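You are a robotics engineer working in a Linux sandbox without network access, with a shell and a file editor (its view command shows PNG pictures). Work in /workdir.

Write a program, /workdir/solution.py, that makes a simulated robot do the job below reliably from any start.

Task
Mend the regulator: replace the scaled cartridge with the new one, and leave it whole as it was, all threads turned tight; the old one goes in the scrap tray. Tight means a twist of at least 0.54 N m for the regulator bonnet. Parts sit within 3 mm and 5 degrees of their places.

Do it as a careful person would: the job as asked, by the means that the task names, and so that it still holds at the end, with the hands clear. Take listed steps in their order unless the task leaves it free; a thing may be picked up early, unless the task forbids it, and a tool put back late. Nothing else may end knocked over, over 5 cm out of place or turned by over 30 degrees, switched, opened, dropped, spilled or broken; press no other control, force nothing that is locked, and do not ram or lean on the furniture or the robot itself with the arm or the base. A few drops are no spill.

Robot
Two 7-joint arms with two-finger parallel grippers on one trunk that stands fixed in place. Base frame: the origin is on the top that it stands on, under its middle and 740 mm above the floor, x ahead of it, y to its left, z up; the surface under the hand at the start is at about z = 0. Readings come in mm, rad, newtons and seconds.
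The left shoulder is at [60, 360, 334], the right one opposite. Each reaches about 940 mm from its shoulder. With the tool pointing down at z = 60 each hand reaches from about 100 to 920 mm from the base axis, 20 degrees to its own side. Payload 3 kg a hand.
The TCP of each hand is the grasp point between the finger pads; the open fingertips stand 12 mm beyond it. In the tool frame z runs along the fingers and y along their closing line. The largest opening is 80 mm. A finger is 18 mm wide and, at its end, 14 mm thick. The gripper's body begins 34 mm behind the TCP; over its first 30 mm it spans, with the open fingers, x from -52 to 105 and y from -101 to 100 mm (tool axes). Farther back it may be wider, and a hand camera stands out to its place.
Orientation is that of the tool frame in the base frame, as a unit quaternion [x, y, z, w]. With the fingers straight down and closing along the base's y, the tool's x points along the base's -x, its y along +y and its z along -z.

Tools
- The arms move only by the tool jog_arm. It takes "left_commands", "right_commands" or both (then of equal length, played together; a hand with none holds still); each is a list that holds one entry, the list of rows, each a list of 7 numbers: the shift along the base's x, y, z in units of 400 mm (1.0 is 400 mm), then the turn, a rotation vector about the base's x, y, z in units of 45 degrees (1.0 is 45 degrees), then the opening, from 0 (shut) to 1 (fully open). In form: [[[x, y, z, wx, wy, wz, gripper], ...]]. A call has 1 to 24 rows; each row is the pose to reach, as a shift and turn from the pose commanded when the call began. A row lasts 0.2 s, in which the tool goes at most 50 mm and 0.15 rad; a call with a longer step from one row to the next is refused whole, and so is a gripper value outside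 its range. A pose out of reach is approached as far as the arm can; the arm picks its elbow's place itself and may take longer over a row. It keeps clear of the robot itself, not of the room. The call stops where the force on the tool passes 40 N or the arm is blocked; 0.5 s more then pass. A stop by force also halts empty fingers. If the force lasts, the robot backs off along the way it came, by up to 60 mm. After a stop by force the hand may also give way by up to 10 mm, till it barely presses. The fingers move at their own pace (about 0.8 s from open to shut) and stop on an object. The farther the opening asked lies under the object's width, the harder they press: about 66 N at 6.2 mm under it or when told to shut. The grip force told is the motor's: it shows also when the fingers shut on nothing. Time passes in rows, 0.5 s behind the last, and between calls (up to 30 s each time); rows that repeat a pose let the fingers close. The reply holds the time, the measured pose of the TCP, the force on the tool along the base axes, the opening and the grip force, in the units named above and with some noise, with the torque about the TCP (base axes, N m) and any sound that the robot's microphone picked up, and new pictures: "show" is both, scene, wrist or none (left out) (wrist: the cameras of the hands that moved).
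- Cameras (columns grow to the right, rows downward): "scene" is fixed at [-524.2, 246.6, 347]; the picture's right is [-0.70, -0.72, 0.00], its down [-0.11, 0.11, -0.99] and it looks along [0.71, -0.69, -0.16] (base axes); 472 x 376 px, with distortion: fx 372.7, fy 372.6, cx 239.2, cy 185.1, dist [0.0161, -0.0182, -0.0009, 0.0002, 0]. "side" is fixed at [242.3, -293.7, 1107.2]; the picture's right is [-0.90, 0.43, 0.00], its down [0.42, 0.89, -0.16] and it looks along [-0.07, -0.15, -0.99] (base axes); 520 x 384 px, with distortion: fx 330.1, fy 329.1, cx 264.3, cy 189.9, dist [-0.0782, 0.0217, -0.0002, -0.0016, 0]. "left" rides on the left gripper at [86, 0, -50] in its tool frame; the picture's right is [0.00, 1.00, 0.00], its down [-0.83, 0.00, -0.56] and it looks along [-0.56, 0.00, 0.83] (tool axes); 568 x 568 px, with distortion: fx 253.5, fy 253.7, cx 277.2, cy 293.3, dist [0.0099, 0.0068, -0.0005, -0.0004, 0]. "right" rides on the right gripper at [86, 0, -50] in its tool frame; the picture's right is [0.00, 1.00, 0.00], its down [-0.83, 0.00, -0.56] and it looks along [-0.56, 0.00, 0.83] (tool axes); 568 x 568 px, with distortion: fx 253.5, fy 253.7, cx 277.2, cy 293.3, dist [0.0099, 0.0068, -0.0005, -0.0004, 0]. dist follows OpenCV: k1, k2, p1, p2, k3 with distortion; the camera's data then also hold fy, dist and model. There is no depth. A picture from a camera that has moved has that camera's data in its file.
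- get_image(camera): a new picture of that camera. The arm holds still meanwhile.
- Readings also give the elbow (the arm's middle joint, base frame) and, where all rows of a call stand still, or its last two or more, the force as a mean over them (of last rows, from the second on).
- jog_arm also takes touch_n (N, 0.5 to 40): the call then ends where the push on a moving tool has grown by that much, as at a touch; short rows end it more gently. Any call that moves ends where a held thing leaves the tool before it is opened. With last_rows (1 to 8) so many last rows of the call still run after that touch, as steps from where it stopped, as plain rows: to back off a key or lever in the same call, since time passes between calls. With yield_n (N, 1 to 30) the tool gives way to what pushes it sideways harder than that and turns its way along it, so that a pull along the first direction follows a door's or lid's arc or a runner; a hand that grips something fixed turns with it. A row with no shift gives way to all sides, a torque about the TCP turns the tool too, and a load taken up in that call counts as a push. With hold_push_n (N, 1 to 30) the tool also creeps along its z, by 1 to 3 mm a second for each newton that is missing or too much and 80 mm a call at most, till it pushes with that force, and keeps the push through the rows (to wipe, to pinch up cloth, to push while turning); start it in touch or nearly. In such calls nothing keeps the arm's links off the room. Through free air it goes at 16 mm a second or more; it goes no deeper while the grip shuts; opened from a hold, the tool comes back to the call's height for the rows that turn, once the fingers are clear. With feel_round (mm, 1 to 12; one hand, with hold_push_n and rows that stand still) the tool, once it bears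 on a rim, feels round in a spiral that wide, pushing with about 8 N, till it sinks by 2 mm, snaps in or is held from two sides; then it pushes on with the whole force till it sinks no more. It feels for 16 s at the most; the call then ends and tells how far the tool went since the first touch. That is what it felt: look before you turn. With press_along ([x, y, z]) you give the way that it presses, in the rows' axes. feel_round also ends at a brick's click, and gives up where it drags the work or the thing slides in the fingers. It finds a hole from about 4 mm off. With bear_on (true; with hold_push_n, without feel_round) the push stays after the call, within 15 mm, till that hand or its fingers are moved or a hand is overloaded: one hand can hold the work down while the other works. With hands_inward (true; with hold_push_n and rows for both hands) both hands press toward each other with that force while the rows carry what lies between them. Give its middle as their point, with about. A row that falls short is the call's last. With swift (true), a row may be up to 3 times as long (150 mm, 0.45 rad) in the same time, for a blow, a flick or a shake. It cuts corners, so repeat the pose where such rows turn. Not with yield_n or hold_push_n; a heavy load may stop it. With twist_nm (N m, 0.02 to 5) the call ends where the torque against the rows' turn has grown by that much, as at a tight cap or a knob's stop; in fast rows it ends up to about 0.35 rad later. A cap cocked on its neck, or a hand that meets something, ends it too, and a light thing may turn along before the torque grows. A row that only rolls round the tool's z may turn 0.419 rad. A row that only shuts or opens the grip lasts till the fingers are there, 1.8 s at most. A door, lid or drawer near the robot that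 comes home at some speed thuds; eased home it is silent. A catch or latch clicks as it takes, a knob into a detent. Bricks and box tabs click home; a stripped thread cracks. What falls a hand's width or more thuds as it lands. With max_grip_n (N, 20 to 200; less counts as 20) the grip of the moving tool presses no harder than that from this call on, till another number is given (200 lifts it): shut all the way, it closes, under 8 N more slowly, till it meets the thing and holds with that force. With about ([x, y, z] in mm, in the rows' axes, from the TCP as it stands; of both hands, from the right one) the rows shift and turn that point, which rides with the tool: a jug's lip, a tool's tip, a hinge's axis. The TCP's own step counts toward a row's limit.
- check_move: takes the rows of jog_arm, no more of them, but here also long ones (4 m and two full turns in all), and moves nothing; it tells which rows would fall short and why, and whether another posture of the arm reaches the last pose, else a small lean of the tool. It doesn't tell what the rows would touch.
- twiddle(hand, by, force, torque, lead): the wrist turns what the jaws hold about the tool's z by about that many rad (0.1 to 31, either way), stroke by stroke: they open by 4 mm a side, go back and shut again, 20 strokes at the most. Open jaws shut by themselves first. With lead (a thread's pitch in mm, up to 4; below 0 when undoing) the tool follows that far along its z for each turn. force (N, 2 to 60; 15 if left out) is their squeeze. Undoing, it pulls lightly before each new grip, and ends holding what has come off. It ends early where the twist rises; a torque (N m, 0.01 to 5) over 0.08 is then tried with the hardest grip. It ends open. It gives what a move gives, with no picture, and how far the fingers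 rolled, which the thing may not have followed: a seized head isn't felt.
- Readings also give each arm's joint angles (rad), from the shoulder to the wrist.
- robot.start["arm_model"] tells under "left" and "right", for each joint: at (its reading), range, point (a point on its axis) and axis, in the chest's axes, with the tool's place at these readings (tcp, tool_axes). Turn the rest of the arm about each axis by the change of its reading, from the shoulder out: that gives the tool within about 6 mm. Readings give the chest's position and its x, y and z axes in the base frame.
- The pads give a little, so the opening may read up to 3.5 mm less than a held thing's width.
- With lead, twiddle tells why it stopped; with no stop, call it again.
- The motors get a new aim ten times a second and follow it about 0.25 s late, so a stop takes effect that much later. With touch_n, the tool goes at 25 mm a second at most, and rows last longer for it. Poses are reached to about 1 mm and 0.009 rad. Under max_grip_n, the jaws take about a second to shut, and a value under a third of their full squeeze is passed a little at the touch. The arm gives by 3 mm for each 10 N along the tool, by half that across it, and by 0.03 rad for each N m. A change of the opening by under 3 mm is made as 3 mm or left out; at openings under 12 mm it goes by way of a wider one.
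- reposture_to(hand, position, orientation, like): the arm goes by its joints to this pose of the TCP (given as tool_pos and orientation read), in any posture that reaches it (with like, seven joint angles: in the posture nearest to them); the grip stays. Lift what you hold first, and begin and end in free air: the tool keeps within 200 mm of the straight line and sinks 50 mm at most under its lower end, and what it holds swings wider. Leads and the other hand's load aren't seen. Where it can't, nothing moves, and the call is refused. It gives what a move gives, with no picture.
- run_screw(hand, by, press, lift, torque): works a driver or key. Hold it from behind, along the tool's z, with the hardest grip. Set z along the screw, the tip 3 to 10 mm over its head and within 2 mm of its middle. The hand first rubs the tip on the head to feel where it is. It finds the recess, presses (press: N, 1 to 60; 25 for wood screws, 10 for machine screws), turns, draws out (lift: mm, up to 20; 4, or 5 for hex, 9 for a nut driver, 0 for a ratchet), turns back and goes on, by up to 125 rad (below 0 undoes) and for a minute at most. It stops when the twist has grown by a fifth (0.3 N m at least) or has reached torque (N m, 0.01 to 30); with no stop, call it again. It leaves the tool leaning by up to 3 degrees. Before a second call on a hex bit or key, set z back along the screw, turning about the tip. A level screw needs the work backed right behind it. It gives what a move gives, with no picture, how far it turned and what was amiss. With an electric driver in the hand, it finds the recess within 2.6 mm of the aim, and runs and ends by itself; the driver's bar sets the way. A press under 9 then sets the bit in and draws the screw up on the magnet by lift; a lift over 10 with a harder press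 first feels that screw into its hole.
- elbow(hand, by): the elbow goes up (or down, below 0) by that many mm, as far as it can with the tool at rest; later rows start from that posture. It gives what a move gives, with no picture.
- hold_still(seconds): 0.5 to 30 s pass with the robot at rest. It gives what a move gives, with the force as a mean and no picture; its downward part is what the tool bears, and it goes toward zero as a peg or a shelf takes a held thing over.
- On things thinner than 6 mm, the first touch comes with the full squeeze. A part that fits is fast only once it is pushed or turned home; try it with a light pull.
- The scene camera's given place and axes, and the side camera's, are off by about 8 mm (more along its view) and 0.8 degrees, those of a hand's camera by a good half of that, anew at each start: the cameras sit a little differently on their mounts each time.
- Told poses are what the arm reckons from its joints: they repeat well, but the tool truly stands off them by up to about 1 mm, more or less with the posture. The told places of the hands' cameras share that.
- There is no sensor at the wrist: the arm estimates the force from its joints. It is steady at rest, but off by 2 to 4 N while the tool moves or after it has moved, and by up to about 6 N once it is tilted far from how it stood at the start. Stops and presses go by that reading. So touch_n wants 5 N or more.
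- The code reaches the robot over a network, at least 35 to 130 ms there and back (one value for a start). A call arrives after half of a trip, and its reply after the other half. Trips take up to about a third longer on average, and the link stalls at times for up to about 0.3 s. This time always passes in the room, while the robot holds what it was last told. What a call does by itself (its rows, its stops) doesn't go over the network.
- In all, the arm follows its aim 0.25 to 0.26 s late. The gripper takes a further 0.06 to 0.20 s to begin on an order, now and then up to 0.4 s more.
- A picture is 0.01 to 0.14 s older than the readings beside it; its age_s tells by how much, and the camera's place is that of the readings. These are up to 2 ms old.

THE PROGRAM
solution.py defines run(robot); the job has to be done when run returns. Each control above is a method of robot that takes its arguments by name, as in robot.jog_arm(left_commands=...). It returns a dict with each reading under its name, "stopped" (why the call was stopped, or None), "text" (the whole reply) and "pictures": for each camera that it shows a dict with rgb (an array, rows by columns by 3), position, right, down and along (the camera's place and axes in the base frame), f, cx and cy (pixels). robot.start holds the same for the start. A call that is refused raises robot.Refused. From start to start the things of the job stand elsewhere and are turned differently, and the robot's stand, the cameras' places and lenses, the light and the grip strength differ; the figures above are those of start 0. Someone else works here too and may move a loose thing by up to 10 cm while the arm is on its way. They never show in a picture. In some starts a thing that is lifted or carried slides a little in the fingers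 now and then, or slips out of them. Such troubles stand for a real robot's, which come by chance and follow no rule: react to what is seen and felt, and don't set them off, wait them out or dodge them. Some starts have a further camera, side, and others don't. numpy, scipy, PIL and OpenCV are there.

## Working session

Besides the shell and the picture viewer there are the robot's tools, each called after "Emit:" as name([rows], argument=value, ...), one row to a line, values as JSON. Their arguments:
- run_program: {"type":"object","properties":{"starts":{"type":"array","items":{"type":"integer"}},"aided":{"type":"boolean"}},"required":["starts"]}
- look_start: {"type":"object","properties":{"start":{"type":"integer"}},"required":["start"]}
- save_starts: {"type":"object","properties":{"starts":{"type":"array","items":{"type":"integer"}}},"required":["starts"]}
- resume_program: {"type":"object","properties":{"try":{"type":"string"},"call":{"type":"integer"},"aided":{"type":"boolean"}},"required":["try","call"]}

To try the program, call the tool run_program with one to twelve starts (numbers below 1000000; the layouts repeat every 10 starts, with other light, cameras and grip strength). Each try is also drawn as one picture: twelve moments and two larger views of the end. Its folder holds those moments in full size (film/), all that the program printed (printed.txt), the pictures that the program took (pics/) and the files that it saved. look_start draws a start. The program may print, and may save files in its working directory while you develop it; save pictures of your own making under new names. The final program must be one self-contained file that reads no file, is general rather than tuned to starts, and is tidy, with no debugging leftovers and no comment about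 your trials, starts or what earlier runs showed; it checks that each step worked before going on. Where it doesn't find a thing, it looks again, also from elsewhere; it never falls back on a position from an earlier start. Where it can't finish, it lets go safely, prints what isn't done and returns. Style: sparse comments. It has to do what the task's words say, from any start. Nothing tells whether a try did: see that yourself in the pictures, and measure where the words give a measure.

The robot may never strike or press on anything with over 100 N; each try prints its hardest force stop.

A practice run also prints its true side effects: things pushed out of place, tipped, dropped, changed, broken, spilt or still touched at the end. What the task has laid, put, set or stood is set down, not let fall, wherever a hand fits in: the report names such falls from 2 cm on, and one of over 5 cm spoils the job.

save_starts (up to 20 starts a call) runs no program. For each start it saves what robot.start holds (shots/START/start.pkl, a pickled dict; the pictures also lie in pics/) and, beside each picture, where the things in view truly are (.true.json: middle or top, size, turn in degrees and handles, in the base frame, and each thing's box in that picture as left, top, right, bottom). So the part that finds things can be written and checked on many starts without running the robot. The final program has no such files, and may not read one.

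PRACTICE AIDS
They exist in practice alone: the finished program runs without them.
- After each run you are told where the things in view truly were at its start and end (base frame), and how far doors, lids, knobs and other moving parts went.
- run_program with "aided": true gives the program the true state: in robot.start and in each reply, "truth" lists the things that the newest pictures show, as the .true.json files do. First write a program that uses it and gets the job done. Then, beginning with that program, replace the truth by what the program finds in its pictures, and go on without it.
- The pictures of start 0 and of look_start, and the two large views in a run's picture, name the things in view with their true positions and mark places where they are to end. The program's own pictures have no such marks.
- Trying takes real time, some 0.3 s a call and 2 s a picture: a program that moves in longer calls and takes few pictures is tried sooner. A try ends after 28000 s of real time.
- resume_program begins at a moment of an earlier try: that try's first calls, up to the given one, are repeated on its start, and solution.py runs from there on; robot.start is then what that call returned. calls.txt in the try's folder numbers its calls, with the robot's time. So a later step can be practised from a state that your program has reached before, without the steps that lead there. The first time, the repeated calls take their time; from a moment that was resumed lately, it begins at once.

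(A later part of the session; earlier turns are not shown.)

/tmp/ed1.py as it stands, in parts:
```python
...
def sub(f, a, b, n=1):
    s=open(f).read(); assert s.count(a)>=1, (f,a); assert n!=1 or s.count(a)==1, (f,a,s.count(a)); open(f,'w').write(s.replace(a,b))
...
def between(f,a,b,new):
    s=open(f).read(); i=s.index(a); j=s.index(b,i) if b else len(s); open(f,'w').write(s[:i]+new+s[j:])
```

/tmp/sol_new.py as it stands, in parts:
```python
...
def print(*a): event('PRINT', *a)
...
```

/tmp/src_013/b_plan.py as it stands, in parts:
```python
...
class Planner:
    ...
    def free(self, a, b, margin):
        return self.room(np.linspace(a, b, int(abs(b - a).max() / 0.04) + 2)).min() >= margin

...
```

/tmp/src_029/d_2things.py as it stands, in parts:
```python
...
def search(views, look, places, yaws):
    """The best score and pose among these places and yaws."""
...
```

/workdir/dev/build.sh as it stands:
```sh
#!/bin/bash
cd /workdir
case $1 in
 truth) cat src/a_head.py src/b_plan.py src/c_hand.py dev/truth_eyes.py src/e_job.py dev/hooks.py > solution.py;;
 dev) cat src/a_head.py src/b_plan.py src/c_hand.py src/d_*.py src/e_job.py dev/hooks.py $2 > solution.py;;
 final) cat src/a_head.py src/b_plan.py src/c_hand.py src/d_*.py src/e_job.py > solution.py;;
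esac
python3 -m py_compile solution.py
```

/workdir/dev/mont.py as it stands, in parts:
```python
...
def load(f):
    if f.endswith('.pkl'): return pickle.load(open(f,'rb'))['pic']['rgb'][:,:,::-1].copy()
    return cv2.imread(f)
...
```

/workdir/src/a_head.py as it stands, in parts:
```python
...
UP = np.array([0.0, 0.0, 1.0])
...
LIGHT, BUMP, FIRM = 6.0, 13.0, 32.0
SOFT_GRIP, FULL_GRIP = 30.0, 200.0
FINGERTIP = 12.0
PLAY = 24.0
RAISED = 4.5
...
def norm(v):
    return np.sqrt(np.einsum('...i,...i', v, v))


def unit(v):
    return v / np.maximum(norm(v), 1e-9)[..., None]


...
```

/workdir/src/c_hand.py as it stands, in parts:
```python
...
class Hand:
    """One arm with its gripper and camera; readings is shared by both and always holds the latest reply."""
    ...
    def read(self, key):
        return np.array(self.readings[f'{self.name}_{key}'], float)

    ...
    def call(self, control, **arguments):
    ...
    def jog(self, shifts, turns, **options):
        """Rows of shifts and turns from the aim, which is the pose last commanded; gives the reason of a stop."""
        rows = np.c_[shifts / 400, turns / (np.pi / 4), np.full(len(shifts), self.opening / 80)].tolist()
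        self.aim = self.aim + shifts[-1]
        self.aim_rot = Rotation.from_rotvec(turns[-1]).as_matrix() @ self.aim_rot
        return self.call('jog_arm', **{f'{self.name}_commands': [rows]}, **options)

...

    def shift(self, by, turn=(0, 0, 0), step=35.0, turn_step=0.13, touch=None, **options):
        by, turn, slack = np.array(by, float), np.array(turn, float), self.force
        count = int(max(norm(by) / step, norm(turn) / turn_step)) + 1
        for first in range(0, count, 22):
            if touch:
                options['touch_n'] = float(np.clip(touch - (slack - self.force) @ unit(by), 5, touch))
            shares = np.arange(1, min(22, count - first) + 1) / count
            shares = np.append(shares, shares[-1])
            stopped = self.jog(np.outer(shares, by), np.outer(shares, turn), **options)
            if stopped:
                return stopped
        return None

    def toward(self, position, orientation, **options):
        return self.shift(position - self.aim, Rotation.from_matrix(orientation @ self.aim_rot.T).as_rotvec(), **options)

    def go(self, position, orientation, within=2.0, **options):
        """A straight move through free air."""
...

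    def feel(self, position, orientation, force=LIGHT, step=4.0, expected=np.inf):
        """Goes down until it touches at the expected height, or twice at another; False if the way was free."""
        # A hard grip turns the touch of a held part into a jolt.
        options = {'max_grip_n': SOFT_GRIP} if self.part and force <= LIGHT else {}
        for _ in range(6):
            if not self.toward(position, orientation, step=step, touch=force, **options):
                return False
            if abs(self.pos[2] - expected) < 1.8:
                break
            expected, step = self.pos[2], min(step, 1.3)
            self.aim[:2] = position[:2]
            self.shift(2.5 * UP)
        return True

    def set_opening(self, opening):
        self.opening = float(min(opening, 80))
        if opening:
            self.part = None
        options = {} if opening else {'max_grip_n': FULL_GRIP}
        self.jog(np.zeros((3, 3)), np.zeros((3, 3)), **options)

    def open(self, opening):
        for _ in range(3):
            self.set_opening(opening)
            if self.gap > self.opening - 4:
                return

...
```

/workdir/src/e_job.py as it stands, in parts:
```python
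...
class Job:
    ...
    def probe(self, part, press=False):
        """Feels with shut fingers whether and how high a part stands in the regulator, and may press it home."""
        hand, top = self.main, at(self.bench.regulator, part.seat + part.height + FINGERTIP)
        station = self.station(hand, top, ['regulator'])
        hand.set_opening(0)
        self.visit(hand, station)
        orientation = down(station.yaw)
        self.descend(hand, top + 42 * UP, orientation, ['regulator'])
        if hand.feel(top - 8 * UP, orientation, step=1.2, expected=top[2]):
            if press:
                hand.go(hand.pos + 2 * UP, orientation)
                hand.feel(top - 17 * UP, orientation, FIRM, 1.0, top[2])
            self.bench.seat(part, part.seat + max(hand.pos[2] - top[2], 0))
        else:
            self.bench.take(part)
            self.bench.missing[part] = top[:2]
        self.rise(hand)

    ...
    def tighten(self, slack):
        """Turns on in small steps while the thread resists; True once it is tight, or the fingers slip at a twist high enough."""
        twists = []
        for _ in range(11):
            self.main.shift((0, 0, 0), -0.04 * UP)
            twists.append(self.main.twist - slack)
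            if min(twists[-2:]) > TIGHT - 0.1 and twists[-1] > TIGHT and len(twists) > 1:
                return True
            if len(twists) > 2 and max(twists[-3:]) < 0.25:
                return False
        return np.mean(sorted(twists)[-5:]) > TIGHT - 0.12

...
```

```bash
cd /workdir; python3 - <<'E'
import json,glob,numpy as np
o=json.load(open(sorted(glob.glob('runs/03*_start197/spike.json'))[-1]))
for m,a,b,c in o[:60]:
    print(m,a['pos'],a['F'],'|',b['N'],b['row'],b['pos'],b['F'],'|',c['N'],c['pos'][2],b['q'])
E
```

```text
base [99.0, -49.5, 109.0] [-0.4, 0.6, 1.0] | 0 5 [98.4, -50.1, 106.4] [0.1, 0.2, 1.2] | 0 108.4 [0.073, 0.394, 1.262, 2.635, -0.815, 0.525, -2.033]
slow [97.6, -50.1, 110.1] [0.6, 0.1, -0.9] | 0 13 [98.2, -49.3, 106.3] [0.5, 0.0, 0.7] | 0 108.2 [0.07, 0.393, 1.265, 2.637, -0.815, 0.524, -2.035]
fast [98.3, -49.9, 109.9] [0.4, 0.5, -1.6] | 40 3 [98.7, -49.4, 106.4] [0.0, -0.3, -0.9] | 0 108.0 [0.07, 0.393, 1.265, 2.637, -0.815, 0.525, -2.035]
push [99.4, -50.2, 109.4] [0.3, 0.9, -3.3] | 80 3 [99.3, -49.8, 106.6] [0.5, 0.7, -0.6] | 0 108.4 [0.068, 0.394, 1.267, 2.634, -0.813, 0.529, -2.039]
side [92.9, -54.4, 110.3] [1.1, 2.0, -0.9] | 0 5 [92.5, -55.1, 106.2] [0.7, 0.9, 1.2] | 0 108.3 [0.11, 0.401, 1.246, 2.62, -0.817, 0.534, -2.018]
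base [98.1, -49.1, 109.2] [-0.5, 0.5, -0.8] | 0 6 [98.3, -48.8, 106.3] [0.2, 1.3, 0.2] | 0 108.4 [0.068, 0.391, 1.267, 2.639, -0.815, 0.525, -2.035]
slow [98.2, -50.3, 109.2] [0.6, 0.7, -1.5] | 0 12 [98.2, -50.1, 106.2] [1.4, 3.4, 6.1] | 0 108.0 [0.075, 0.394, 1.262, 2.634, -0.815, 0.527, -2.033]
fast [98.1, -50.2, 109.8] [2.1, 0.1, -2.1] | 0 3 [98.2, -49.9, 106.5] [1.0, 2.6, 5.0] | 0 108.2 [0.073, 0.393, 1.264, 2.635, -0.815, 0.527, -2.033]
push [98.3, -49.8, 110.2] [1.1, 0.6, -0.4] | 59 5 [98.1, -49.8, 106.8] [1.2, 0.4, 0.1] | 0 108.7 [0.07, 0.393, 1.267, 2.637, -0.813, 0.525, -2.033]
side [92.6, -54.3, 109.4] [1.2, 0.6, -1.4] | 0 5 [92.1, -53.9, 106.4] [0.4, 0.3, -0.4] | 0 108.3 [0.105, 0.4, 1.25, 2.623, -0.817, 0.532, -2.018]
base [98.3, -50.6, 109.3] [0.0, -0.4, -1.5] | 0 4 [98.5, -50.4, 106.4] [0.5, -0.4, -0.5] | 0 108.0 [0.073, 0.394, 1.262, 2.634, -0.815, 0.527, -2.033]
slow [98.9, -49.8, 109.6] [1.0, 0.2, -1.4] | 0 13 [99.2, -49.7, 106.4] [1.7, 0.1, 0.1] | 0 108.4 [0.07, 0.393, 1.265, 2.635, -0.815, 0.527, -2.035]
fast [99.1, -49.2, 109.9] [1.2, -0.2, -0.8] | 0 3 [99.7, -49.0, 107.0] [0.3, -1.5, 1.8] | 52 106.4 [0.061, 0.391, 1.272, 2.637, -0.812, 0.529, -2.04]
push [98.8, -49.5, 109.2] [0.9, -0.3, 0.1] | 0 0 [98.2, -50.0, 106.1] [1.4, 1.4, 6.1] | 0 107.3 [0.073, 0.394, 1.262, 2.634, -0.815, 0.527, -2.033]
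side [92.2, -54.1, 109.5] [1.6, 1.4, 0.5] | 0 5 [91.5, -54.6, 106.2] [0.8, 1.0, 1.7] | 0 108.1 [0.108, 0.401, 1.248, 2.621, -0.817, 0.532, -2.014]
base [98.9, -50.4, 109.8] [-0.8, -0.3, 0.4] | 0 6 [99.1, -50.5, 106.3] [0.3, 0.0, 0.5] | 0 108.2 [0.073, 0.394, 1.262, 2.634, -0.817, 0.527, -2.035]
slow [98.5, -49.5, 110.4] [0.9, 0.3, -1.6] | 0 13 [99.0, -49.3, 106.2] [1.0, 0.6, 0.3] | 0 108.1 [0.07, 0.393, 1.265, 2.637, -0.815, 0.525, -2.035]
fast [98.2, -50.4, 109.2] [0.7, 1.0, -1.9] | 0 3 [97.4, -49.3, 107.3] [0.7, -0.1, 0.3] | 0 108.1 [0.063, 0.391, 1.276, 2.637, -0.81, 0.529, -2.037]
push [97.9, -49.9, 109.3] [0.7, 0.1, -1.0] | 0 0 [98.2, -49.5, 106.2] [0.4, 2.1, 5.0] | 0 106.4 [0.072, 0.393, 1.264, 2.635, -0.817, 0.527, -2.033]
side [92.8, -54.0, 109.3] [2.0, 0.9, -0.5] | 0 5 [92.1, -54.7, 106.4] [2.1, 0.6, 2.1] | 0 108.2 [0.106, 0.401, 1.248, 2.621, -0.819, 0.534, -2.016]
base [98.4, -50.6, 109.3] [0.1, -1.2, 0.6] | 0 5 [98.5, -50.3, 106.4] [0.4, -0.5, 2.3] | 0 108.3 [0.073, 0.394, 1.262, 2.634, -0.817, 0.527, -2.033]
slow [99.0, -49.4, 110.4] [0.6, -0.8, 0.6] | 0 12 [99.1, -49.5, 106.3] [-0.1, -0.3, 2.0] | 0 108.7 [0.07, 0.394, 1.265, 2.635, -0.817, 0.527, -2.035]
fast [98.1, -50.0, 108.6] [0.5, -0.2, 1.1] | 40 3 [98.1, -49.6, 106.5] [0.6, 0.0, 1.5] | 0 108.3 [0.072, 0.394, 1.265, 2.635, -0.817, 0.527, -2.033]
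push [98.1, -49.6, 110.1] [0.0, -0.3, 0.1] | 0 0 [98.3, -49.4, 106.3] [-0.4, 0.2, 2.3] | 0 107.3 [0.07, 0.393, 1.265, 2.637, -0.817, 0.527, -2.033]
side [91.7, -53.9, 109.8] [1.0, 1.2, 2.2] | 0 5 [91.5, -54.1, 106.2] [0.4, 0.8, 3.5] | 0 108.3 [0.106, 0.4, 1.251, 2.623, -0.819, 0.532, -2.014]
base [98.2, -49.4, 110.0] [-1.4, -0.6, 0.9] | 0 7 [98.5, -49.3, 106.2] [-1.1, -0.7, 1.9] | 0 108.3 [0.068, 0.393, 1.267, 2.637, -0.817, 0.527, -2.033]
slow [99.5, -49.5, 109.9] [-0.4, -0.5, -0.1] | 0 13 [99.5, -49.3, 106.3] [0.5, 1.2, 5.8] | 0 108.3 [0.068, 0.394, 1.265, 2.635, -0.817, 0.527, -2.035]
fast [99.3, -49.9, 109.8] [0.8, -0.3, -0.4] | 0 3 [99.4, -49.7, 106.3] [1.7, 1.3, 3.4] | 0 108.2 [0.068, 0.394, 1.265, 2.635, -0.817, 0.527, -2.035]
push [99.4, -49.6, 110.3] [-0.1, -0.2, -1.3] | 60 4 [99.2, -49.4, 106.4] [0.6, 0.6, -1.1] | 0 108.4 [0.065, 0.393, 1.269, 2.637, -0.815, 0.527, -2.035]
side [92.7, -55.4, 110.3] [2.0, 1.8, -1.3] | 0 5 [92.3, -55.5, 106.3] [0.2, 1.5, 1.3] | 0 108.3 [0.11, 0.403, 1.246, 2.62, -0.819, 0.536, -2.014]
base [98.6, -48.7, 109.1] [-1.0, 0.0, -0.7] | 0 4 [99.5, -49.2, 106.2] [0.4, 1.7, 2.1] | 0 108.4 [0.065, 0.393, 1.267, 2.637, -0.817, 0.525, -2.035]
slow [99.3, -49.0, 110.0] [-0.1, 1.2, -1.0] | 0 13 [99.3, -48.8, 106.2] [0.1, 4.3, 7.1] | 0 107.6 [0.066, 0.393, 1.267, 2.637, -0.817, 0.525, -2.035]
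fast [98.7, -49.3, 110.4] [-0.1, 1.5, -0.5] | 0 4 [98.7, -49.3, 106.2] [0.8, 1.5, 0.7] | 0 108.1 [0.068, 0.393, 1.267, 2.637, -0.817, 0.527, -2.033]
push [98.7, -49.5, 108.9] [0.2, 1.3, -0.9] | 0 0 [99.0, -49.5, 106.2] [0.7, 2.8, 5.0] | 0 106.2 [0.07, 0.394, 1.265, 2.635, -0.817, 0.527, -2.033]
side [92.6, -53.9, 109.3] [1.1, 2.4, -0.3] | 0 5 [92.2, -53.9, 106.4] [0.5, 1.5, 1.7] | 0 108.1 [0.103, 0.401, 1.251, 2.623, -0.819, 0.532, -2.016]
base [98.9, -49.2, 109.9] [-0.6, 0.6, 1.0] | 0 6 [98.3, -50.0, 106.2] [0.9, 1.5, 2.1] | 0 107.9 [0.072, 0.394, 1.264, 2.635, -0.817, 0.527, -2.032]
slow [98.7, -49.6, 109.7] [1.1, 1.7, 0.6] | 0 14 [98.0, -49.0, 106.1] [1.0, 4.3, 8.6] | 0 108.4 [0.068, 0.393, 1.269, 2.639, -0.817, 0.525, -2.032]
fast [98.2, -50.2, 109.2] [0.7, 1.3, -0.3] | 0 3 [98.1, -49.9, 106.1] [1.1, 4.3, 8.8] | 0 108.2 [0.073, 0.394, 1.264, 2.635, -0.817, 0.527, -2.032]
push [99.7, -49.5, 110.1] [-0.1, 0.6, -0.3] | 40 4 [99.5, -49.6, 106.3] [0.3, -0.1, 0.3] | 0 108.5 [0.066, 0.394, 1.265, 2.635, -0.817, 0.527, -2.035]
side [91.5, -53.8, 109.1] [1.3, 0.2, -0.6] | 0 4 [91.9, -55.0, 106.3] [-0.1, -0.3, 0.1] | 0 107.7 [0.108, 0.403, 1.248, 2.62, -0.819, 0.534, -2.014]
base [98.2, -50.2, 110.5] [-0.7, -0.9, -0.3] | 0 6 [98.4, -50.2, 106.2] [0.7, -1.1, 1.2] | 0 108.0 [0.073, 0.396, 1.264, 2.634, -0.819, 0.527, -2.032]
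slow [98.5, -50.0, 109.6] [1.8, -1.1, -0.4] | 0 13 [98.7, -49.9, 106.5] [1.3, -0.9, 1.2] | 0 108.3 [0.072, 0.394, 1.265, 2.635, -0.819, 0.527, -2.033]
fast [99.9, -50.0, 109.2] [0.2, -0.9, -0.1] | 107 3 [98.9, -49.6, 106.4] [-0.1, 0.1, -0.2] | 107 106.4 [0.066, 0.396, 1.269, 2.634, -0.813, 0.534, -2.039]
push [99.0, -49.7, 109.5] [0.3, -0.3, -0.4] | 72 4 [99.5, -49.4, 106.6] [0.9, -0.3, 0.2] | 0 108.3 [0.065, 0.394, 1.269, 2.635, -0.817, 0.531, -2.035]
side [93.1, -53.8, 109.0] [1.1, -0.2, 0.5] | 0 5 [91.6, -54.1, 106.3] [0.8, -0.6, 1.2] | 0 108.0 [0.105, 0.401, 1.251, 2.623, -0.82, 0.534, -2.012]
base [98.1, -49.6, 110.2] [-1.2, -0.4, -0.1] | 0 5 [98.5, -49.8, 106.1] [-0.6, 0.6, 1.6] | 0 108.0 [0.07, 0.396, 1.265, 2.635, -0.819, 0.527, -2.032]
slow [99.5, -50.0, 109.9] [-1.4, 0.5, -0.5] | 0 13 [99.4, -50.1, 106.1] [-1.2, 0.2, 0.8] | 0 107.9 [0.07, 0.396, 1.264, 2.634, -0.82, 0.529, -2.033]
fast [98.3, -49.1, 109.5] [-0.6, 0.3, -1.1] | 63 3 [98.3, -48.8, 106.2] [-1.5, 1.8, 3.0] | 0 108.3 [0.066, 0.394, 1.269, 2.637, -0.819, 0.527, -2.032]
push [98.4, -48.8, 109.3] [-1.0, -0.3, -1.4] | 0 0 [98.7, -48.7, 106.1] [-0.9, 1.6, 4.8] | 59 106.5 [0.066, 0.394, 1.269, 2.637, -0.819, 0.527, -2.032]
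side [93.0, -54.7, 110.1] [0.8, -0.5, -0.9] | 0 5 [92.8, -55.4, 106.1] [0.3, -0.4, 0.7] | 0 108.2 [0.108, 0.405, 1.246, 2.618, -0.822, 0.536, -2.014]
base [97.9, -49.8, 109.0] [-0.6, -1.3, 0.4] | 0 5 [98.1, -49.6, 106.3] [-0.2, -0.6, 1.8] | 0 108.3 [0.07, 0.396, 1.265, 2.635, -0.819, 0.527, -2.03]
slow [98.7, -50.4, 110.3] [-0.3, -0.4, -0.7] | 0 12 [99.2, -49.6, 106.3] [-0.1, -0.8, 0.8] | 0 107.8 [0.068, 0.396, 1.265, 2.635, -0.82, 0.529, -2.033]
fast [98.4, -49.9, 110.2] [0.1, -0.9, -1.2] | 0 4 [99.1, -50.4, 105.8] [0.3, -0.2, 1.6] | 0 108.3 [0.072, 0.398, 1.262, 2.632, -0.82, 0.529, -2.032]
push [98.4, -49.6, 109.2] [0.5, -1.3, 0.1] | 0 0 [98.5, -49.8, 106.3] [0.3, 0.3, 5.7] | 0 107.0 [0.07, 0.396, 1.265, 2.635, -0.819, 0.529, -2.032]
side [92.3, -55.0, 110.3] [1.7, -0.8, 0.2] | 0 6 [92.3, -53.8, 106.3] [0.8, -1.3, 1.9] | 0 108.2 [0.101, 0.401, 1.251, 2.623, -0.82, 0.534, -2.014]
base [98.3, -50.2, 109.9] [-0.7, -0.9, 0.7] | 0 5 [98.3, -50.3, 106.3] [0.4, -0.5, 2.0] | 0 107.9 [0.072, 0.396, 1.264, 2.634, -0.82, 0.529, -2.03]
slow [98.9, -49.6, 109.9] [0.9, 0.1, 0.9] | 0 13 [99.5, -49.9, 106.3] [0.3, 0.2, 2.2] | 0 108.4 [0.07, 0.398, 1.264, 2.634, -0.82, 0.529, -2.033]
fast [98.7, -49.8, 108.9] [0.0, 0.3, 1.1] | 40 3 [98.8, -49.6, 106.2] [-0.5, 0.7, 2.3] | 0 108.3 [0.068, 0.396, 1.267, 2.635, -0.82, 0.529, -2.032]
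push [98.9, -49.5, 110.1] [-0.9, 0.8, 0.1] | 0 0 [98.7, -49.3, 106.2] [-0.6, 1.3, 5.9] | 0 106.4 [0.068, 0.396, 1.267, 2.635, -0.819, 0.529, -2.032]
side [92.8, -53.1, 109.9] [1.8, 0.6, -0.3] | 40 6 [92.9, -53.8, 106.3] [0.7, 0.0, 1.0] | 0 108.3 [0.099, 0.403, 1.253, 2.623, -0.82, 0.534, -2.016]
```

```bash
cd /workdir; cat /tmp/ed1.py; diff -r src /tmp/src_029 && echo same; cat > /tmp/e11.py <<'E'
exec(open('/tmp/ed1.py').read())
sub(A, "SOFT_GRIP, FULL_GRIP = 30.0, 200.0\n", "SOFT_GRIP, FULL_GRIP = 30.0, 200.0\nCREEP = 0.35\n")
sub(C, '''    def shift(self, by, turn=(0, 0, 0), step=35.0, turn_step=0.13, touch=None, **options):
        by, turn, slack = np.array(by, float), np.array(turn, float), self.force
        count = int(max(norm(by) / step, norm(turn) / turn_step)) + 1
        for first in range(0, count, 22):
            if touch:
                options['touch_n'] = float(np.clip(touch - (slack - self.force) @ unit(by), 5, touch))
            shares = np.arange(1, min(22, count - first) + 1) / count
            shares = np.append(shares, shares[-1])
            stopped = self.jog(np.outer(shares, by), np.outer(shares, turn), **options)
''', '''    def shift(self, by, turn=(0, 0, 0), step=35.0, turn_step=0.13, shares=None, touch=None, **options):
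        """Moves in even steps, or through the given shares of the way."""
        by, turn, slack = np.array(by, float), np.array(turn, float), self.force
        if shares is None:
            shares = np.linspace(0, 1, int(max(norm(by) / step, norm(turn) / turn_step)) + 2)
        for first in range(0, len(shares) - 1, 22):
            if touch:
                options['touch_n'] = float(np.clip(touch - (slack - self.force) @ unit(by), 5, touch))
            rows = shares[first + 1:first + 23] - shares[first]
            rows = np.append(rows, rows[-1])
            stopped = self.jog(np.outer(rows, by), np.outer(rows, turn), **options)
''')
between(C, "    def feel(self", "    def set_opening", '''    def feel(self, position, orientation, force=LIGHT, step=2.0, expected=np.inf):
        """Goes down until it touches at the expected height, or twice at another; False if the way was free."""
        # Speed and a hard grip both turn a touch into a jolt.
        options = {'max_grip_n': SOFT_GRIP} if self.part and force <= LIGHT else {}
        likely = np.array([expected])
        for _ in range(6):
            length, way = norm(position - self.aim) + 1e-3, [0.0]
            while way[-1] < length:
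                above = self.aim[2] - way[-1] - likely
                way.append(way[-1] + (CREEP if np.any((above < 2 + step) & (above > -2 - force / 3)) else step))
            if not self.toward(position, orientation, shares=np.minimum(way / length, 1), touch=force, **options):
                return False
            if abs(self.pos[2] - likely).min() < 1.8:
                break
            likely, step = np.array([expected, self.pos[2]]), min(step, 1.3)
            self.aim[:2] = position[:2]
            self.shift(2.5 * UP)
        return True

''')
sub(J, '''            if press:
                hand.go(hand.pos + 2 * UP, orientation)
''', '''            if press and hand.pos[2] > top[2] + 1.3:
                hand.go(hand.pos + 2 * UP, orientation)
''')
sub(J, '''        twists = []
        for _ in range(11):
            self.main.shift((0, 0, 0), -0.04 * UP)
            twists.append(self.main.twist - slack)
''', '''        hand, twists = self.main, []
        for _ in range(11):
            force = hand.force
            # An arm that has begun to shudder calms down when the fingers let go.
            if hand.shift((0, 0, 0), -0.04 * UP) or norm(hand.force - force) > 7:
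                return False
            twists.append(hand.twist - slack)
''')
E
python3 /tmp/e11.py; diff -r src /tmp/src_029 | head -120
```

```text
import re
def sub(f, a, b, n=1):
    s=open(f).read(); assert s.count(a)>=1, (f,a); assert n!=1 or s.count(a)==1, (f,a,s.count(a)); open(f,'w').write(s.replace(a,b))
A,B,C,D1,D2,D3,J=['/workdir/src/'+x for x in 'a_head.py b_plan.py c_hand.py d_1view.py d_2things.py d_3bench.py e_job.py'.split()]
def between(f,a,b,new):
    s=open(f).read(); i=s.index(a); j=s.index(b,i) if b else len(s); open(f,'w').write(s[:i]+new+s[j:])
same
diff -r src/a_head.py /tmp/src_029/a_head.py
22d21
< CREEP = 0.35
diff -r src/c_hand.py /tmp/src_029/c_hand.py
67,68c67
<     def shift(self, by, turn=(0, 0, 0), step=35.0, turn_step=0.13, shares=None, touch=None, **options):
<         """Moves in even steps, or through the given shares of the way."""
---
>     def shift(self, by, turn=(0, 0, 0), step=35.0, turn_step=0.13, touch=None, **options):
70,72c69,70
<         if shares is None:
<             shares = np.linspace(0, 1, int(max(norm(by) / step, norm(turn) / turn_step)) + 2)
<         for first in range(0, len(shares) - 1, 22):
---
>         count = int(max(norm(by) / step, norm(turn) / turn_step)) + 1
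>         for first in range(0, count, 22):
75,77c73,75
<             rows = shares[first + 1:first + 23] - shares[first]
<             rows = np.append(rows, rows[-1])
<             stopped = self.jog(np.outer(rows, by), np.outer(rows, turn), **options)
---
>             shares = np.arange(1, min(22, count - first) + 1) / count
>             shares = np.append(shares, shares[-1])
>             stopped = self.jog(np.outer(shares, by), np.outer(shares, turn), **options)
97c95
<     def feel(self, position, orientation, force=LIGHT, step=2.0, expected=np.inf):
---
>     def feel(self, position, orientation, force=LIGHT, step=4.0, expected=np.inf):
99c97
<         # Speed and a hard grip both turn a touch into a jolt.
---
>         # A hard grip turns the touch of a held part into a jolt.
101d98
<         likely = np.array([expected])
103,107c100
<             length, way = norm(position - self.aim) + 1e-3, [0.0]
<             while way[-1] < length:
<                 above = self.aim[2] - way[-1] - likely
<                 way.append(way[-1] + (CREEP if np.any((above < 2 + step) & (above > -2 - force / 3)) else step))
<             if not self.toward(position, orientation, shares=np.minimum(way / length, 1), touch=force, **options):
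---
>             if not self.toward(position, orientation, step=step, touch=force, **options):
109c102
<             if abs(self.pos[2] - likely).min() < 1.8:
---
>             if abs(self.pos[2] - expected) < 1.8:
111c104
<             likely, step = np.array([expected, self.pos[2]]), min(step, 1.3)
---
>             expected, step = self.pos[2], min(step, 1.3)
diff -r src/e_job.py /tmp/src_029/e_job.py
213c213
<             if press and hand.pos[2] > top[2] + 1.3:
---
>             if press:
515c515
<         hand, twists = self.main, []
---
>         twists = []
517,521c517,518
<             force = hand.force
<             # An arm that has begun to shudder calms down when the fingers let go.
<             if hand.shift((0, 0, 0), -0.04 * UP) or norm(hand.force - force) > 7:
<                 return False
<             twists.append(hand.twist - slack)
---
>             self.main.shift((0, 0, 0), -0.04 * UP)
>             twists.append(self.main.twist - slack)
```

```bash
cd /workdir; python3 - <<'E'
exec(open('/tmp/ed1.py').read())
sub(C, "shares=np.minimum(way / length, 1), touch", "shares=np.divide(way, length).clip(0, 1), touch")
E
cat src/a_head.py src/c_hand.py > solution.py; cat >> solution.py <<'E'

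import re, json
def run(robot):
    hand = Hand.__new__(Hand); hand.robot, hand.name, hand.readings = robot, 'left', dict(robot.start)
    hand.opening, hand.aim, hand.aim_rot, hand.part = 0.0, hand.pos, hand.rot, None
    log = []; call = hand.call; tag = ['']
    def spy(control, **kw):
        s = call(control, **kw); m = re.search(r'limit at (\d+)', s or '')
        log.append((tag[0], int(m.group(1)) if m else 0, bool(s), float(hand.pos[2]), float(hand.force[2]))); return s
    hand.call = spy
    rng = np.random.default_rng(0); o = hand.rot
    for k in range(90):
        top = np.r_[np.array([98.8, -49.8]) + rng.uniform(-0.5, 0.5, 2), 106]
        tag[0] = 'up'; hand.toward(top + rng.uniform(8, 10) * UP, o)
        tag[0] = 'light'; hand.feel(top - 8 * UP, o, step=1.2, expected=top[2])
        if k % 2:
            tag[0] = 'back'; hand.toward(hand.pos + 2 * UP, o)
            tag[0] = 'firm'; hand.feel(top - 17 * UP, o, FIRM, 1.0, top[2])
        json.dump(log, open('spike.json', 'w'))
    hand.shift(30 * UP)
    for t in ('up', 'light', 'back', 'firm'):
        v = [x for x in log if x[0] == t]; print(t, len(v), sum(x[2] for x in v), [x[1] for x in v if x[1]], np.mean([x[3] for x in v if x[2]] or 0))
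E
```

```text
(no output)
```

Emit:
resume_program(try="029_start197", call=153)

```text
start 197: the program ran to its end; ended at 1105 s after 315 calls; force stops 1, the hardest at 40 N; side effects: none; picture: runs/033_start197/film.png
truly, at the start (base frame, mm): new cartridge middle [246.0, -85.0, 28.0], turned -39.0 degrees; regulator bonnet middle [99.0, -50.0, 106.0], turned 90.0 degrees; scrap tray top [346.0, 277.0, 4.0], turned 72.0 degrees; scrap tray middle [346.0, 277.0, 13.0], turned 72.0 degrees
truly, at the end (base frame, mm): new cartridge middle [99.0, -51.0, 66.0], turned -114.0 degrees; regulator spring middle [304.0, -216.0, 21.0], turned 54.0 degrees; regulator bonnet middle [288.0, 57.0, 41.0], turned 162.0 degrees; scaled cartridge middle [342.0, 256.0, 32.0], turned -112.0 degrees; scrap tray top [346.0, 277.0, 4.0], turned 72.0 degrees; bonnet spanner middle [95.0, 230.0, 22.0], turned -167.0 degrees; leaflet middle [-206.0, -53.0, 133.0], turned 94.0 degrees; tool rest middle [95.0, 230.0, 10.0], turned -167.0 degrees; scrap tray middle [346.0, 277.0, 13.0], turned 72.0 degrees
up 90 0 [] 0.0
light 90 90 [] 106.2688888888889
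back 45 0 [] 0.0
firm 90 45 [40] 106.25555555555556
```

```bash
cd /workdir; cp -r src /tmp/src_034; dev/build.sh dev; tail -3 solution.py
```

```text
    try: _run(SPY[0]); event('END t%.0f calls %d cpu %.0f' % (SPY[0].last['clock'], SPY[0].n, _tm.process_time()))
    except Exception as e: log(_tb.format_exc()); event('EXC', repr(e), [f.name for f in _tb.extract_tb(e.__traceback__)][-5:])
    for e in EVENTS[-6:]: _print(e)
```

Emit:
run_program(starts=[200,201,202,203,204,205,206,207,208,209,214,217])

```text
start 200: the program ran to its end; ended at 669 s after 275 calls; force stops 0; side effects: none; picture: runs/034_start200/film.png
truly, at the start (base frame, mm): new cartridge middle [287.0, -401.0, 28.0], turned -56.0 degrees; regulator bonnet middle [251.0, -200.0, 106.0], turned -90.0 degrees; scrap tray top [32.0, -604.0, 4.0], turned -87.0 degrees; bonnet spanner middle [238.0, -567.0, 22.0], turned -3.0 degrees; tool rest middle [238.0, -567.0, 10.0], turned -3.0 degrees; leaflet middle [517.0, -283.0, 133.0], turned -71.0 degrees; diaphragm box middle [611.0, 300.0, 30.0], turned -86.0 degrees
truly, at the end (base frame, mm): new cartridge middle [251.0, -200.0, 66.0], turned -103.0 degrees; regulator bonnet middle [251.0, -200.0, 106.0], turned -72.0 degrees; scaled cartridge middle [28.0, -603.0, 32.0], turned 135.0 degrees; scrap tray top [32.0, -604.0, 4.0], turned -87.0 degrees; bonnet spanner middle [238.0, -567.0, 22.0], turned -3.0 degrees
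END t669 calls 275 cpu 47

start 201: the program ran to its end; ended at 637 s after 250 calls; force stops 0; side effects: none; picture: runs/034_start201/film.png
truly, at the start (base frame, mm): new cartridge middle [194.0, -94.0, 28.0], turned -177.0 degrees; regulator bonnet middle [301.0, -150.0, 106.0], turned -90.0 degrees; scrap tray top [115.0, -646.0, 4.0], turned -89.0 degrees; leaflet middle [561.0, -161.0, 133.0], turned -75.0 degrees; bonnet spanner middle [289.0, -384.0, 22.0], turned 15.0 degrees; tool rest middle [289.0, -384.0, 10.0], turned 15.0 degrees
truly, at the end (base frame, mm): new cartridge middle [301.0, -150.0, 66.0], turned 158.0 degrees; regulator bonnet middle [301.0, -150.0, 106.0], turned -26.0 degrees; scaled cartridge middle [112.0, -648.0, 32.0], turned 122.0 degrees; scrap tray top [115.0, -646.0, 4.0], turned -89.0 degrees; inlet strainer middle [166.0, 750.0, 12.0], turned -90.0 degrees
END t637 calls 250 cpu 44

start 202: the program ran to its end; ended at 2953 s after 418 calls; force stops 0; side effects: none; picture: runs/034_start202/film.png
truly, at the start (base frame, mm): new cartridge middle [148.0, -189.0, 28.0], turned -4.0 degrees; regulator bonnet middle [301.0, -200.0, 106.0], turned -90.0 degrees; scrap tray top [74.0, -704.0, 4.0], turned -114.0 degrees; leaflet middle [494.0, -120.0, 133.0], turned -80.0 degrees; bonnet spanner middle [220.0, -471.0, 22.0], turned 2.0 degrees; tool rest middle [220.0, -471.0, 10.0], turned 2.0 degrees
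truly, at the end (base frame, mm): new cartridge middle [148.0, -189.0, 28.0], turned -4.0 degrees; regulator bonnet middle [301.0, -200.0, 106.0], turned -90.0 degrees; scrap tray top [74.0, -704.0, 4.0], turned -114.0 degrees
265 TROUBLE the regulator or the scrap tray is not to be seen
316 TROUBLE the regulator or the scrap tray is not to be seen
367 TROUBLE the regulator or the scrap tray is not to be seen
418 TROUBLE the regulator or the scrap tray is not to be seen
PRINT Stopped, as the regulator or the scrap tray is not to be seen. Not done: find the regulator, the scrap tray and the new cartridge; take the bonnet off; take the spr
END t2953 calls 418 cpu 3665

start 203: the program ran to its end; ended at 721 s after 290 calls; force stops 0; side effects: none; picture: runs/034_start203/film.png
truly, at the start (base frame, mm): new cartridge middle [165.0, 62.0, 28.0], turned -28.0 degrees; regulator bonnet middle [301.0, 50.0, 106.0], turned -90.0 degrees; scrap tray top [116.0, -109.0, 4.0], turned 89.0 degrees; leaflet middle [583.0, 70.0, 133.0], turned -90.0 degrees; bonnet spanner middle [451.0, -310.0, 22.0], turned 0.0 degrees; tool rest middle [451.0, -310.0, 10.0], turned 0.0 degrees; diaphragm box middle [661.0, 550.0, 30.0], turned -86.0 degrees
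truly, at the end (base frame, mm): new cartridge middle [301.0, 50.0, 66.0], turned -4.0 degrees; regulator bonnet middle [301.0, 50.0, 106.0], turned -3.0 degrees; scaled cartridge middle [121.0, -112.0, 32.0], turned 180.0 degrees; scrap tray top [116.0, -109.0, 4.0], turned 89.0 degrees
127 TROUBLE the new cartridge is not where it was
END t721 calls 290 cpu 58

start 204: the program ran to its end; ended at 628 s after 246 calls; force stops 1, the hardest at 40 N; side effects: none; picture: runs/034_start204/film.png
truly, at the start (base frame, mm): new cartridge middle [382.0, -282.0, 28.0], turned -160.0 degrees; regulator bonnet middle [301.0, -150.0, 106.0], turned -90.0 degrees; scrap tray top [169.0, -615.0, 4.0], turned -129.0 degrees; bonnet spanner middle [320.0, -425.0, 22.0], turned -20.0 degrees; leaflet middle [557.0, -92.0, 133.0], turned -82.0 degrees; tool rest middle [320.0, -425.0, 10.0], turned -20.0 degrees; scrap tray middle [169.0, -615.0, 13.0], turned -129.0 degrees
truly, at the end (base frame, mm): new cartridge middle [301.0, -150.0, 66.0], turned -159.0 degrees; regulator bonnet middle [301.0, -150.0, 106.0], turned -7.0 degrees; scaled cartridge middle [156.0, -636.0, 32.0], turned 126.0 degrees; scrap tray top [169.0, -615.0, 4.0], turned -129.0 degrees; inlet strainer middle [166.0, 750.0, 12.0], turned -90.0 degrees
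192 screw_on>fit>feel stopped in row 16 (left hand): the force on the tool passed its limit at 40 N (the readings are from after the stop); the commande
END t628 calls 246 cpu 43

start 205: the program ran to its end; ended at 872 s after 337 calls; force stops 0; side effects: none; picture: runs/034_start205/film.png
truly, at the start (base frame, mm): new cartridge middle [358.0, -70.0, 28.0], turned 161.0 degrees; regulator bonnet middle [301.0, 150.0, 106.0], turned -90.0 degrees; scrap tray top [73.0, -172.0, 4.0], turned -96.0 degrees; leaflet middle [506.0, 62.0, 133.0], turned -90.0 degrees; bonnet spanner middle [465.0, -234.0, 22.0], turned -20.0 degrees
truly, at the end (base frame, mm): new cartridge middle [301.0, 150.0, 66.0], turned -154.0 degrees; regulator spring middle [301.0, 151.0, 99.0], turned 39.0 degrees; regulator bonnet middle [301.0, 150.0, 106.0], turned -83.0 degrees; scaled cartridge middle [84.0, -176.0, 32.0], turned 3.0 degrees; scrap tray top [73.0, -172.0, 4.0], turned -96.0 degrees
151 fetch>lift>pick>rise>go stopped in row 3 (right hand): the held thing left the tool; the commanded pose is now the measured one
151 TROUBLE the spring slipped out of the fingers
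229 TROUBLE the spring cannot be taken all the way
END t872 calls 337 cpu 108

start 206: the program ran to its end; ended at 617 s after 241 calls; force stops 0; side effects: none; picture: runs/034_start206/film.png
truly, at the start (base frame, mm): new cartridge middle [293.0, 193.0, 28.0], turned 113.0 degrees; regulator bonnet middle [201.0, 150.0, 106.0], turned -90.0 degrees; scrap tray top [64.0, -172.0, 4.0], turned -81.0 degrees; leaflet middle [518.0, 69.0, 133.0], turned -91.0 degrees; diaphragm box middle [561.0, 650.0, 30.0], turned -86.0 degrees; bonnet spanner middle [293.0, -160.0, 22.0], turned -2.0 degrees; tool rest middle [293.0, -160.0, 10.0], turned -2.0 degrees
truly, at the end (base frame, mm): new cartridge middle [201.0, 150.0, 66.0], turned 100.0 degrees; regulator bonnet middle [201.0, 150.0, 106.0], turned -139.0 degrees; scaled cartridge middle [72.0, -170.0, 32.0], turned -4.0 degrees; scrap tray top [64.0, -172.0, 4.0], turned -81.0 degrees
END t617 calls 241 cpu 54

start 207: the program ran to its end; ended at 684 s after 298 calls; force stops 0; side effects: none; picture: runs/034_start207/film.png
truly, at the start (base frame, mm): new cartridge middle [246.0, -85.0, 28.0], turned -39.0 degrees; regulator bonnet middle [99.0, -50.0, 106.0], turned 90.0 degrees; scrap tray top [346.0, 278.0, 4.0], turned 72.0 degrees; scrap tray middle [346.0, 278.0, 13.0], turned 72.0 degrees
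truly, at the end (base frame, mm): new cartridge middle [99.0, -50.0, 66.0], turned -42.0 degrees; regulator spring middle [99.0, -49.0, 99.0], turned 48.0 degrees; regulator bonnet middle [99.0, -50.0, 106.0], turned 140.0 degrees; scaled cartridge middle [342.0, 252.0, 32.0], turned -166.0 degrees; scrap tray top [346.0, 278.0, 4.0], turned 72.0 degrees
137 fit_new>fit>visit>travel REFUSED it found no way there; nothing moved
140 fit_new>fit>visit>travel REFUSED it found no way there; nothing moved
143 fit_new>fit>visit>travel REFUSED it found no way there; nothing moved
146 fit_new>fit>visit>travel REFUSED it found no way there; nothing moved
214 TROUBLE the bonnet has been moved
END t684 calls 293 cpu 53

start 208: the program ran to its end; ended at 638 s after 243 calls; force stops 0; side effects: none; picture: runs/034_start208/film.png
truly, at the start (base frame, mm): new cartridge middle [270.0, -399.0, 28.0], turned -41.0 degrees; regulator bonnet middle [251.0, -200.0, 106.0], turned -90.0 degrees; scrap tray top [68.0, -679.0, 4.0], turned -69.0 degrees; leaflet middle [460.0, -60.0, 133.0], turned -69.0 degrees; bonnet spanner middle [302.0, -494.0, 22.0], turned 8.0 degrees; tool rest middle [302.0, -494.0, 10.0], turned 8.0 degrees
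truly, at the end (base frame, mm): new cartridge middle [251.0, -200.0, 66.0], turned -80.0 degrees; regulator spring middle [250.0, -201.0, 99.0], turned -159.0 degrees; regulator bonnet middle [251.0, -200.0, 106.0], turned -24.0 degrees; scaled cartridge middle [72.0, -673.0, 32.0], turned 145.0 degrees; scrap tray top [68.0, -679.0, 4.0], turned -69.0 degrees
END t638 calls 243 cpu 47

start 209: the program ran to its end; ended at 650 s after 271 calls; force stops 0; side effects: none; picture: runs/034_start209/film.png
truly, at the start (base frame, mm): new cartridge middle [266.0, -399.0, 28.0], turned -122.0 degrees; regulator bonnet middle [251.0, -200.0, 106.0], turned -90.0 degrees; scrap tray top [-7.0, -605.0, 4.0], turned -108.0 degrees; leaflet middle [502.0, -213.0, 133.0], turned -97.0 degrees; bonnet spanner middle [225.0, -613.0, 22.0], turned 22.0 degrees; tool rest middle [225.0, -613.0, 10.0], turned 22.0 degrees
truly, at the end (base frame, mm): new cartridge middle [251.0, -200.0, 66.0], turned 101.0 degrees; regulator spring middle [251.0, -200.0, 99.0], turned -156.0 degrees; regulator bonnet middle [251.0, -200.0, 106.0], turned -7.0 degrees; scaled cartridge middle [-8.0, -604.0, 32.0], turned 126.0 degrees; scrap tray top [-7.0, -605.0, 4.0], turned -108.0 degrees; bonnet spanner middle [225.0, -613.0, 22.0], turned 22.0 degrees; tool rest middle [225.0, -613.0, 10.0], turned 22.0 degrees
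131 TROUBLE the new cartridge has been moved
END t650 calls 271 cpu 48

start 214: the program ran to its end; ended at 639 s after 257 calls; force stops 0; side effects: none; picture: runs/034_start214/film.png
truly, at the start (base frame, mm): new cartridge middle [382.0, -282.0, 28.0], turned -160.0 degrees; regulator bonnet middle [301.0, -150.0, 106.0], turned -90.0 degrees; leaflet middle [557.0, -92.0, 133.0], turned -82.0 degrees; bonnet spanner middle [320.0, -425.0, 22.0], turned -20.0 degrees; tool rest middle [320.0, -425.0, 10.0], turned -20.0 degrees
truly, at the end (base frame, mm): new cartridge middle [301.0, -150.0, 66.0], turned -159.0 degrees; regulator bonnet middle [301.0, -150.0, 106.0], turned -5.0 degrees; scaled cartridge middle [152.0, -636.0, 32.0], turned 156.0 degrees; scrap tray top [169.0, -615.0, 4.0], turned -129.0 degrees
180 TROUBLE the bonnet has been moved
END t638 calls 257 cpu 46

start 217: the program ran to its end; ended at 721 s after 312 calls; force stops 1, the hardest at 48 N; side effects: none; picture: runs/034_start217/film.png
truly, at the start (base frame, mm): new cartridge middle [246.0, -85.0, 28.0], turned -39.0 degrees; regulator bonnet middle [99.0, -50.0, 106.0], turned 90.0 degrees; scrap tray top [346.0, 278.0, 4.0], turned 72.0 degrees; scrap tray middle [346.0, 278.0, 13.0], turned 72.0 degrees
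truly, at the end (base frame, mm): new cartridge middle [99.0, -50.0, 66.0], turned -134.0 degrees; regulator spring middle [99.0, -50.0, 99.0], turned -14.0 degrees; regulator bonnet middle [99.0, -50.0, 106.0], turned 120.0 degrees; scaled cartridge middle [341.0, 252.0, 32.0], turned -64.0 degrees; scrap tray top [346.0, 278.0, 4.0], turned 72.0 degrees
138 scrap_old>visit>travel REFUSED it found no way there; nothing moved
141 scrap_old>visit>travel REFUSED it found no way there; nothing moved
145 scrap_old>visit>travel REFUSED it found no way there; nothing moved
168 fit_new>fit>visit>travel REFUSED it found no way there; nothing moved
179 fit_new>fit>feel stopped in row 13 (left hand): the force on the tool passed its limit at 48 N (the readings are from after the stop); the commande
END t721 calls 307 cpu 63
```

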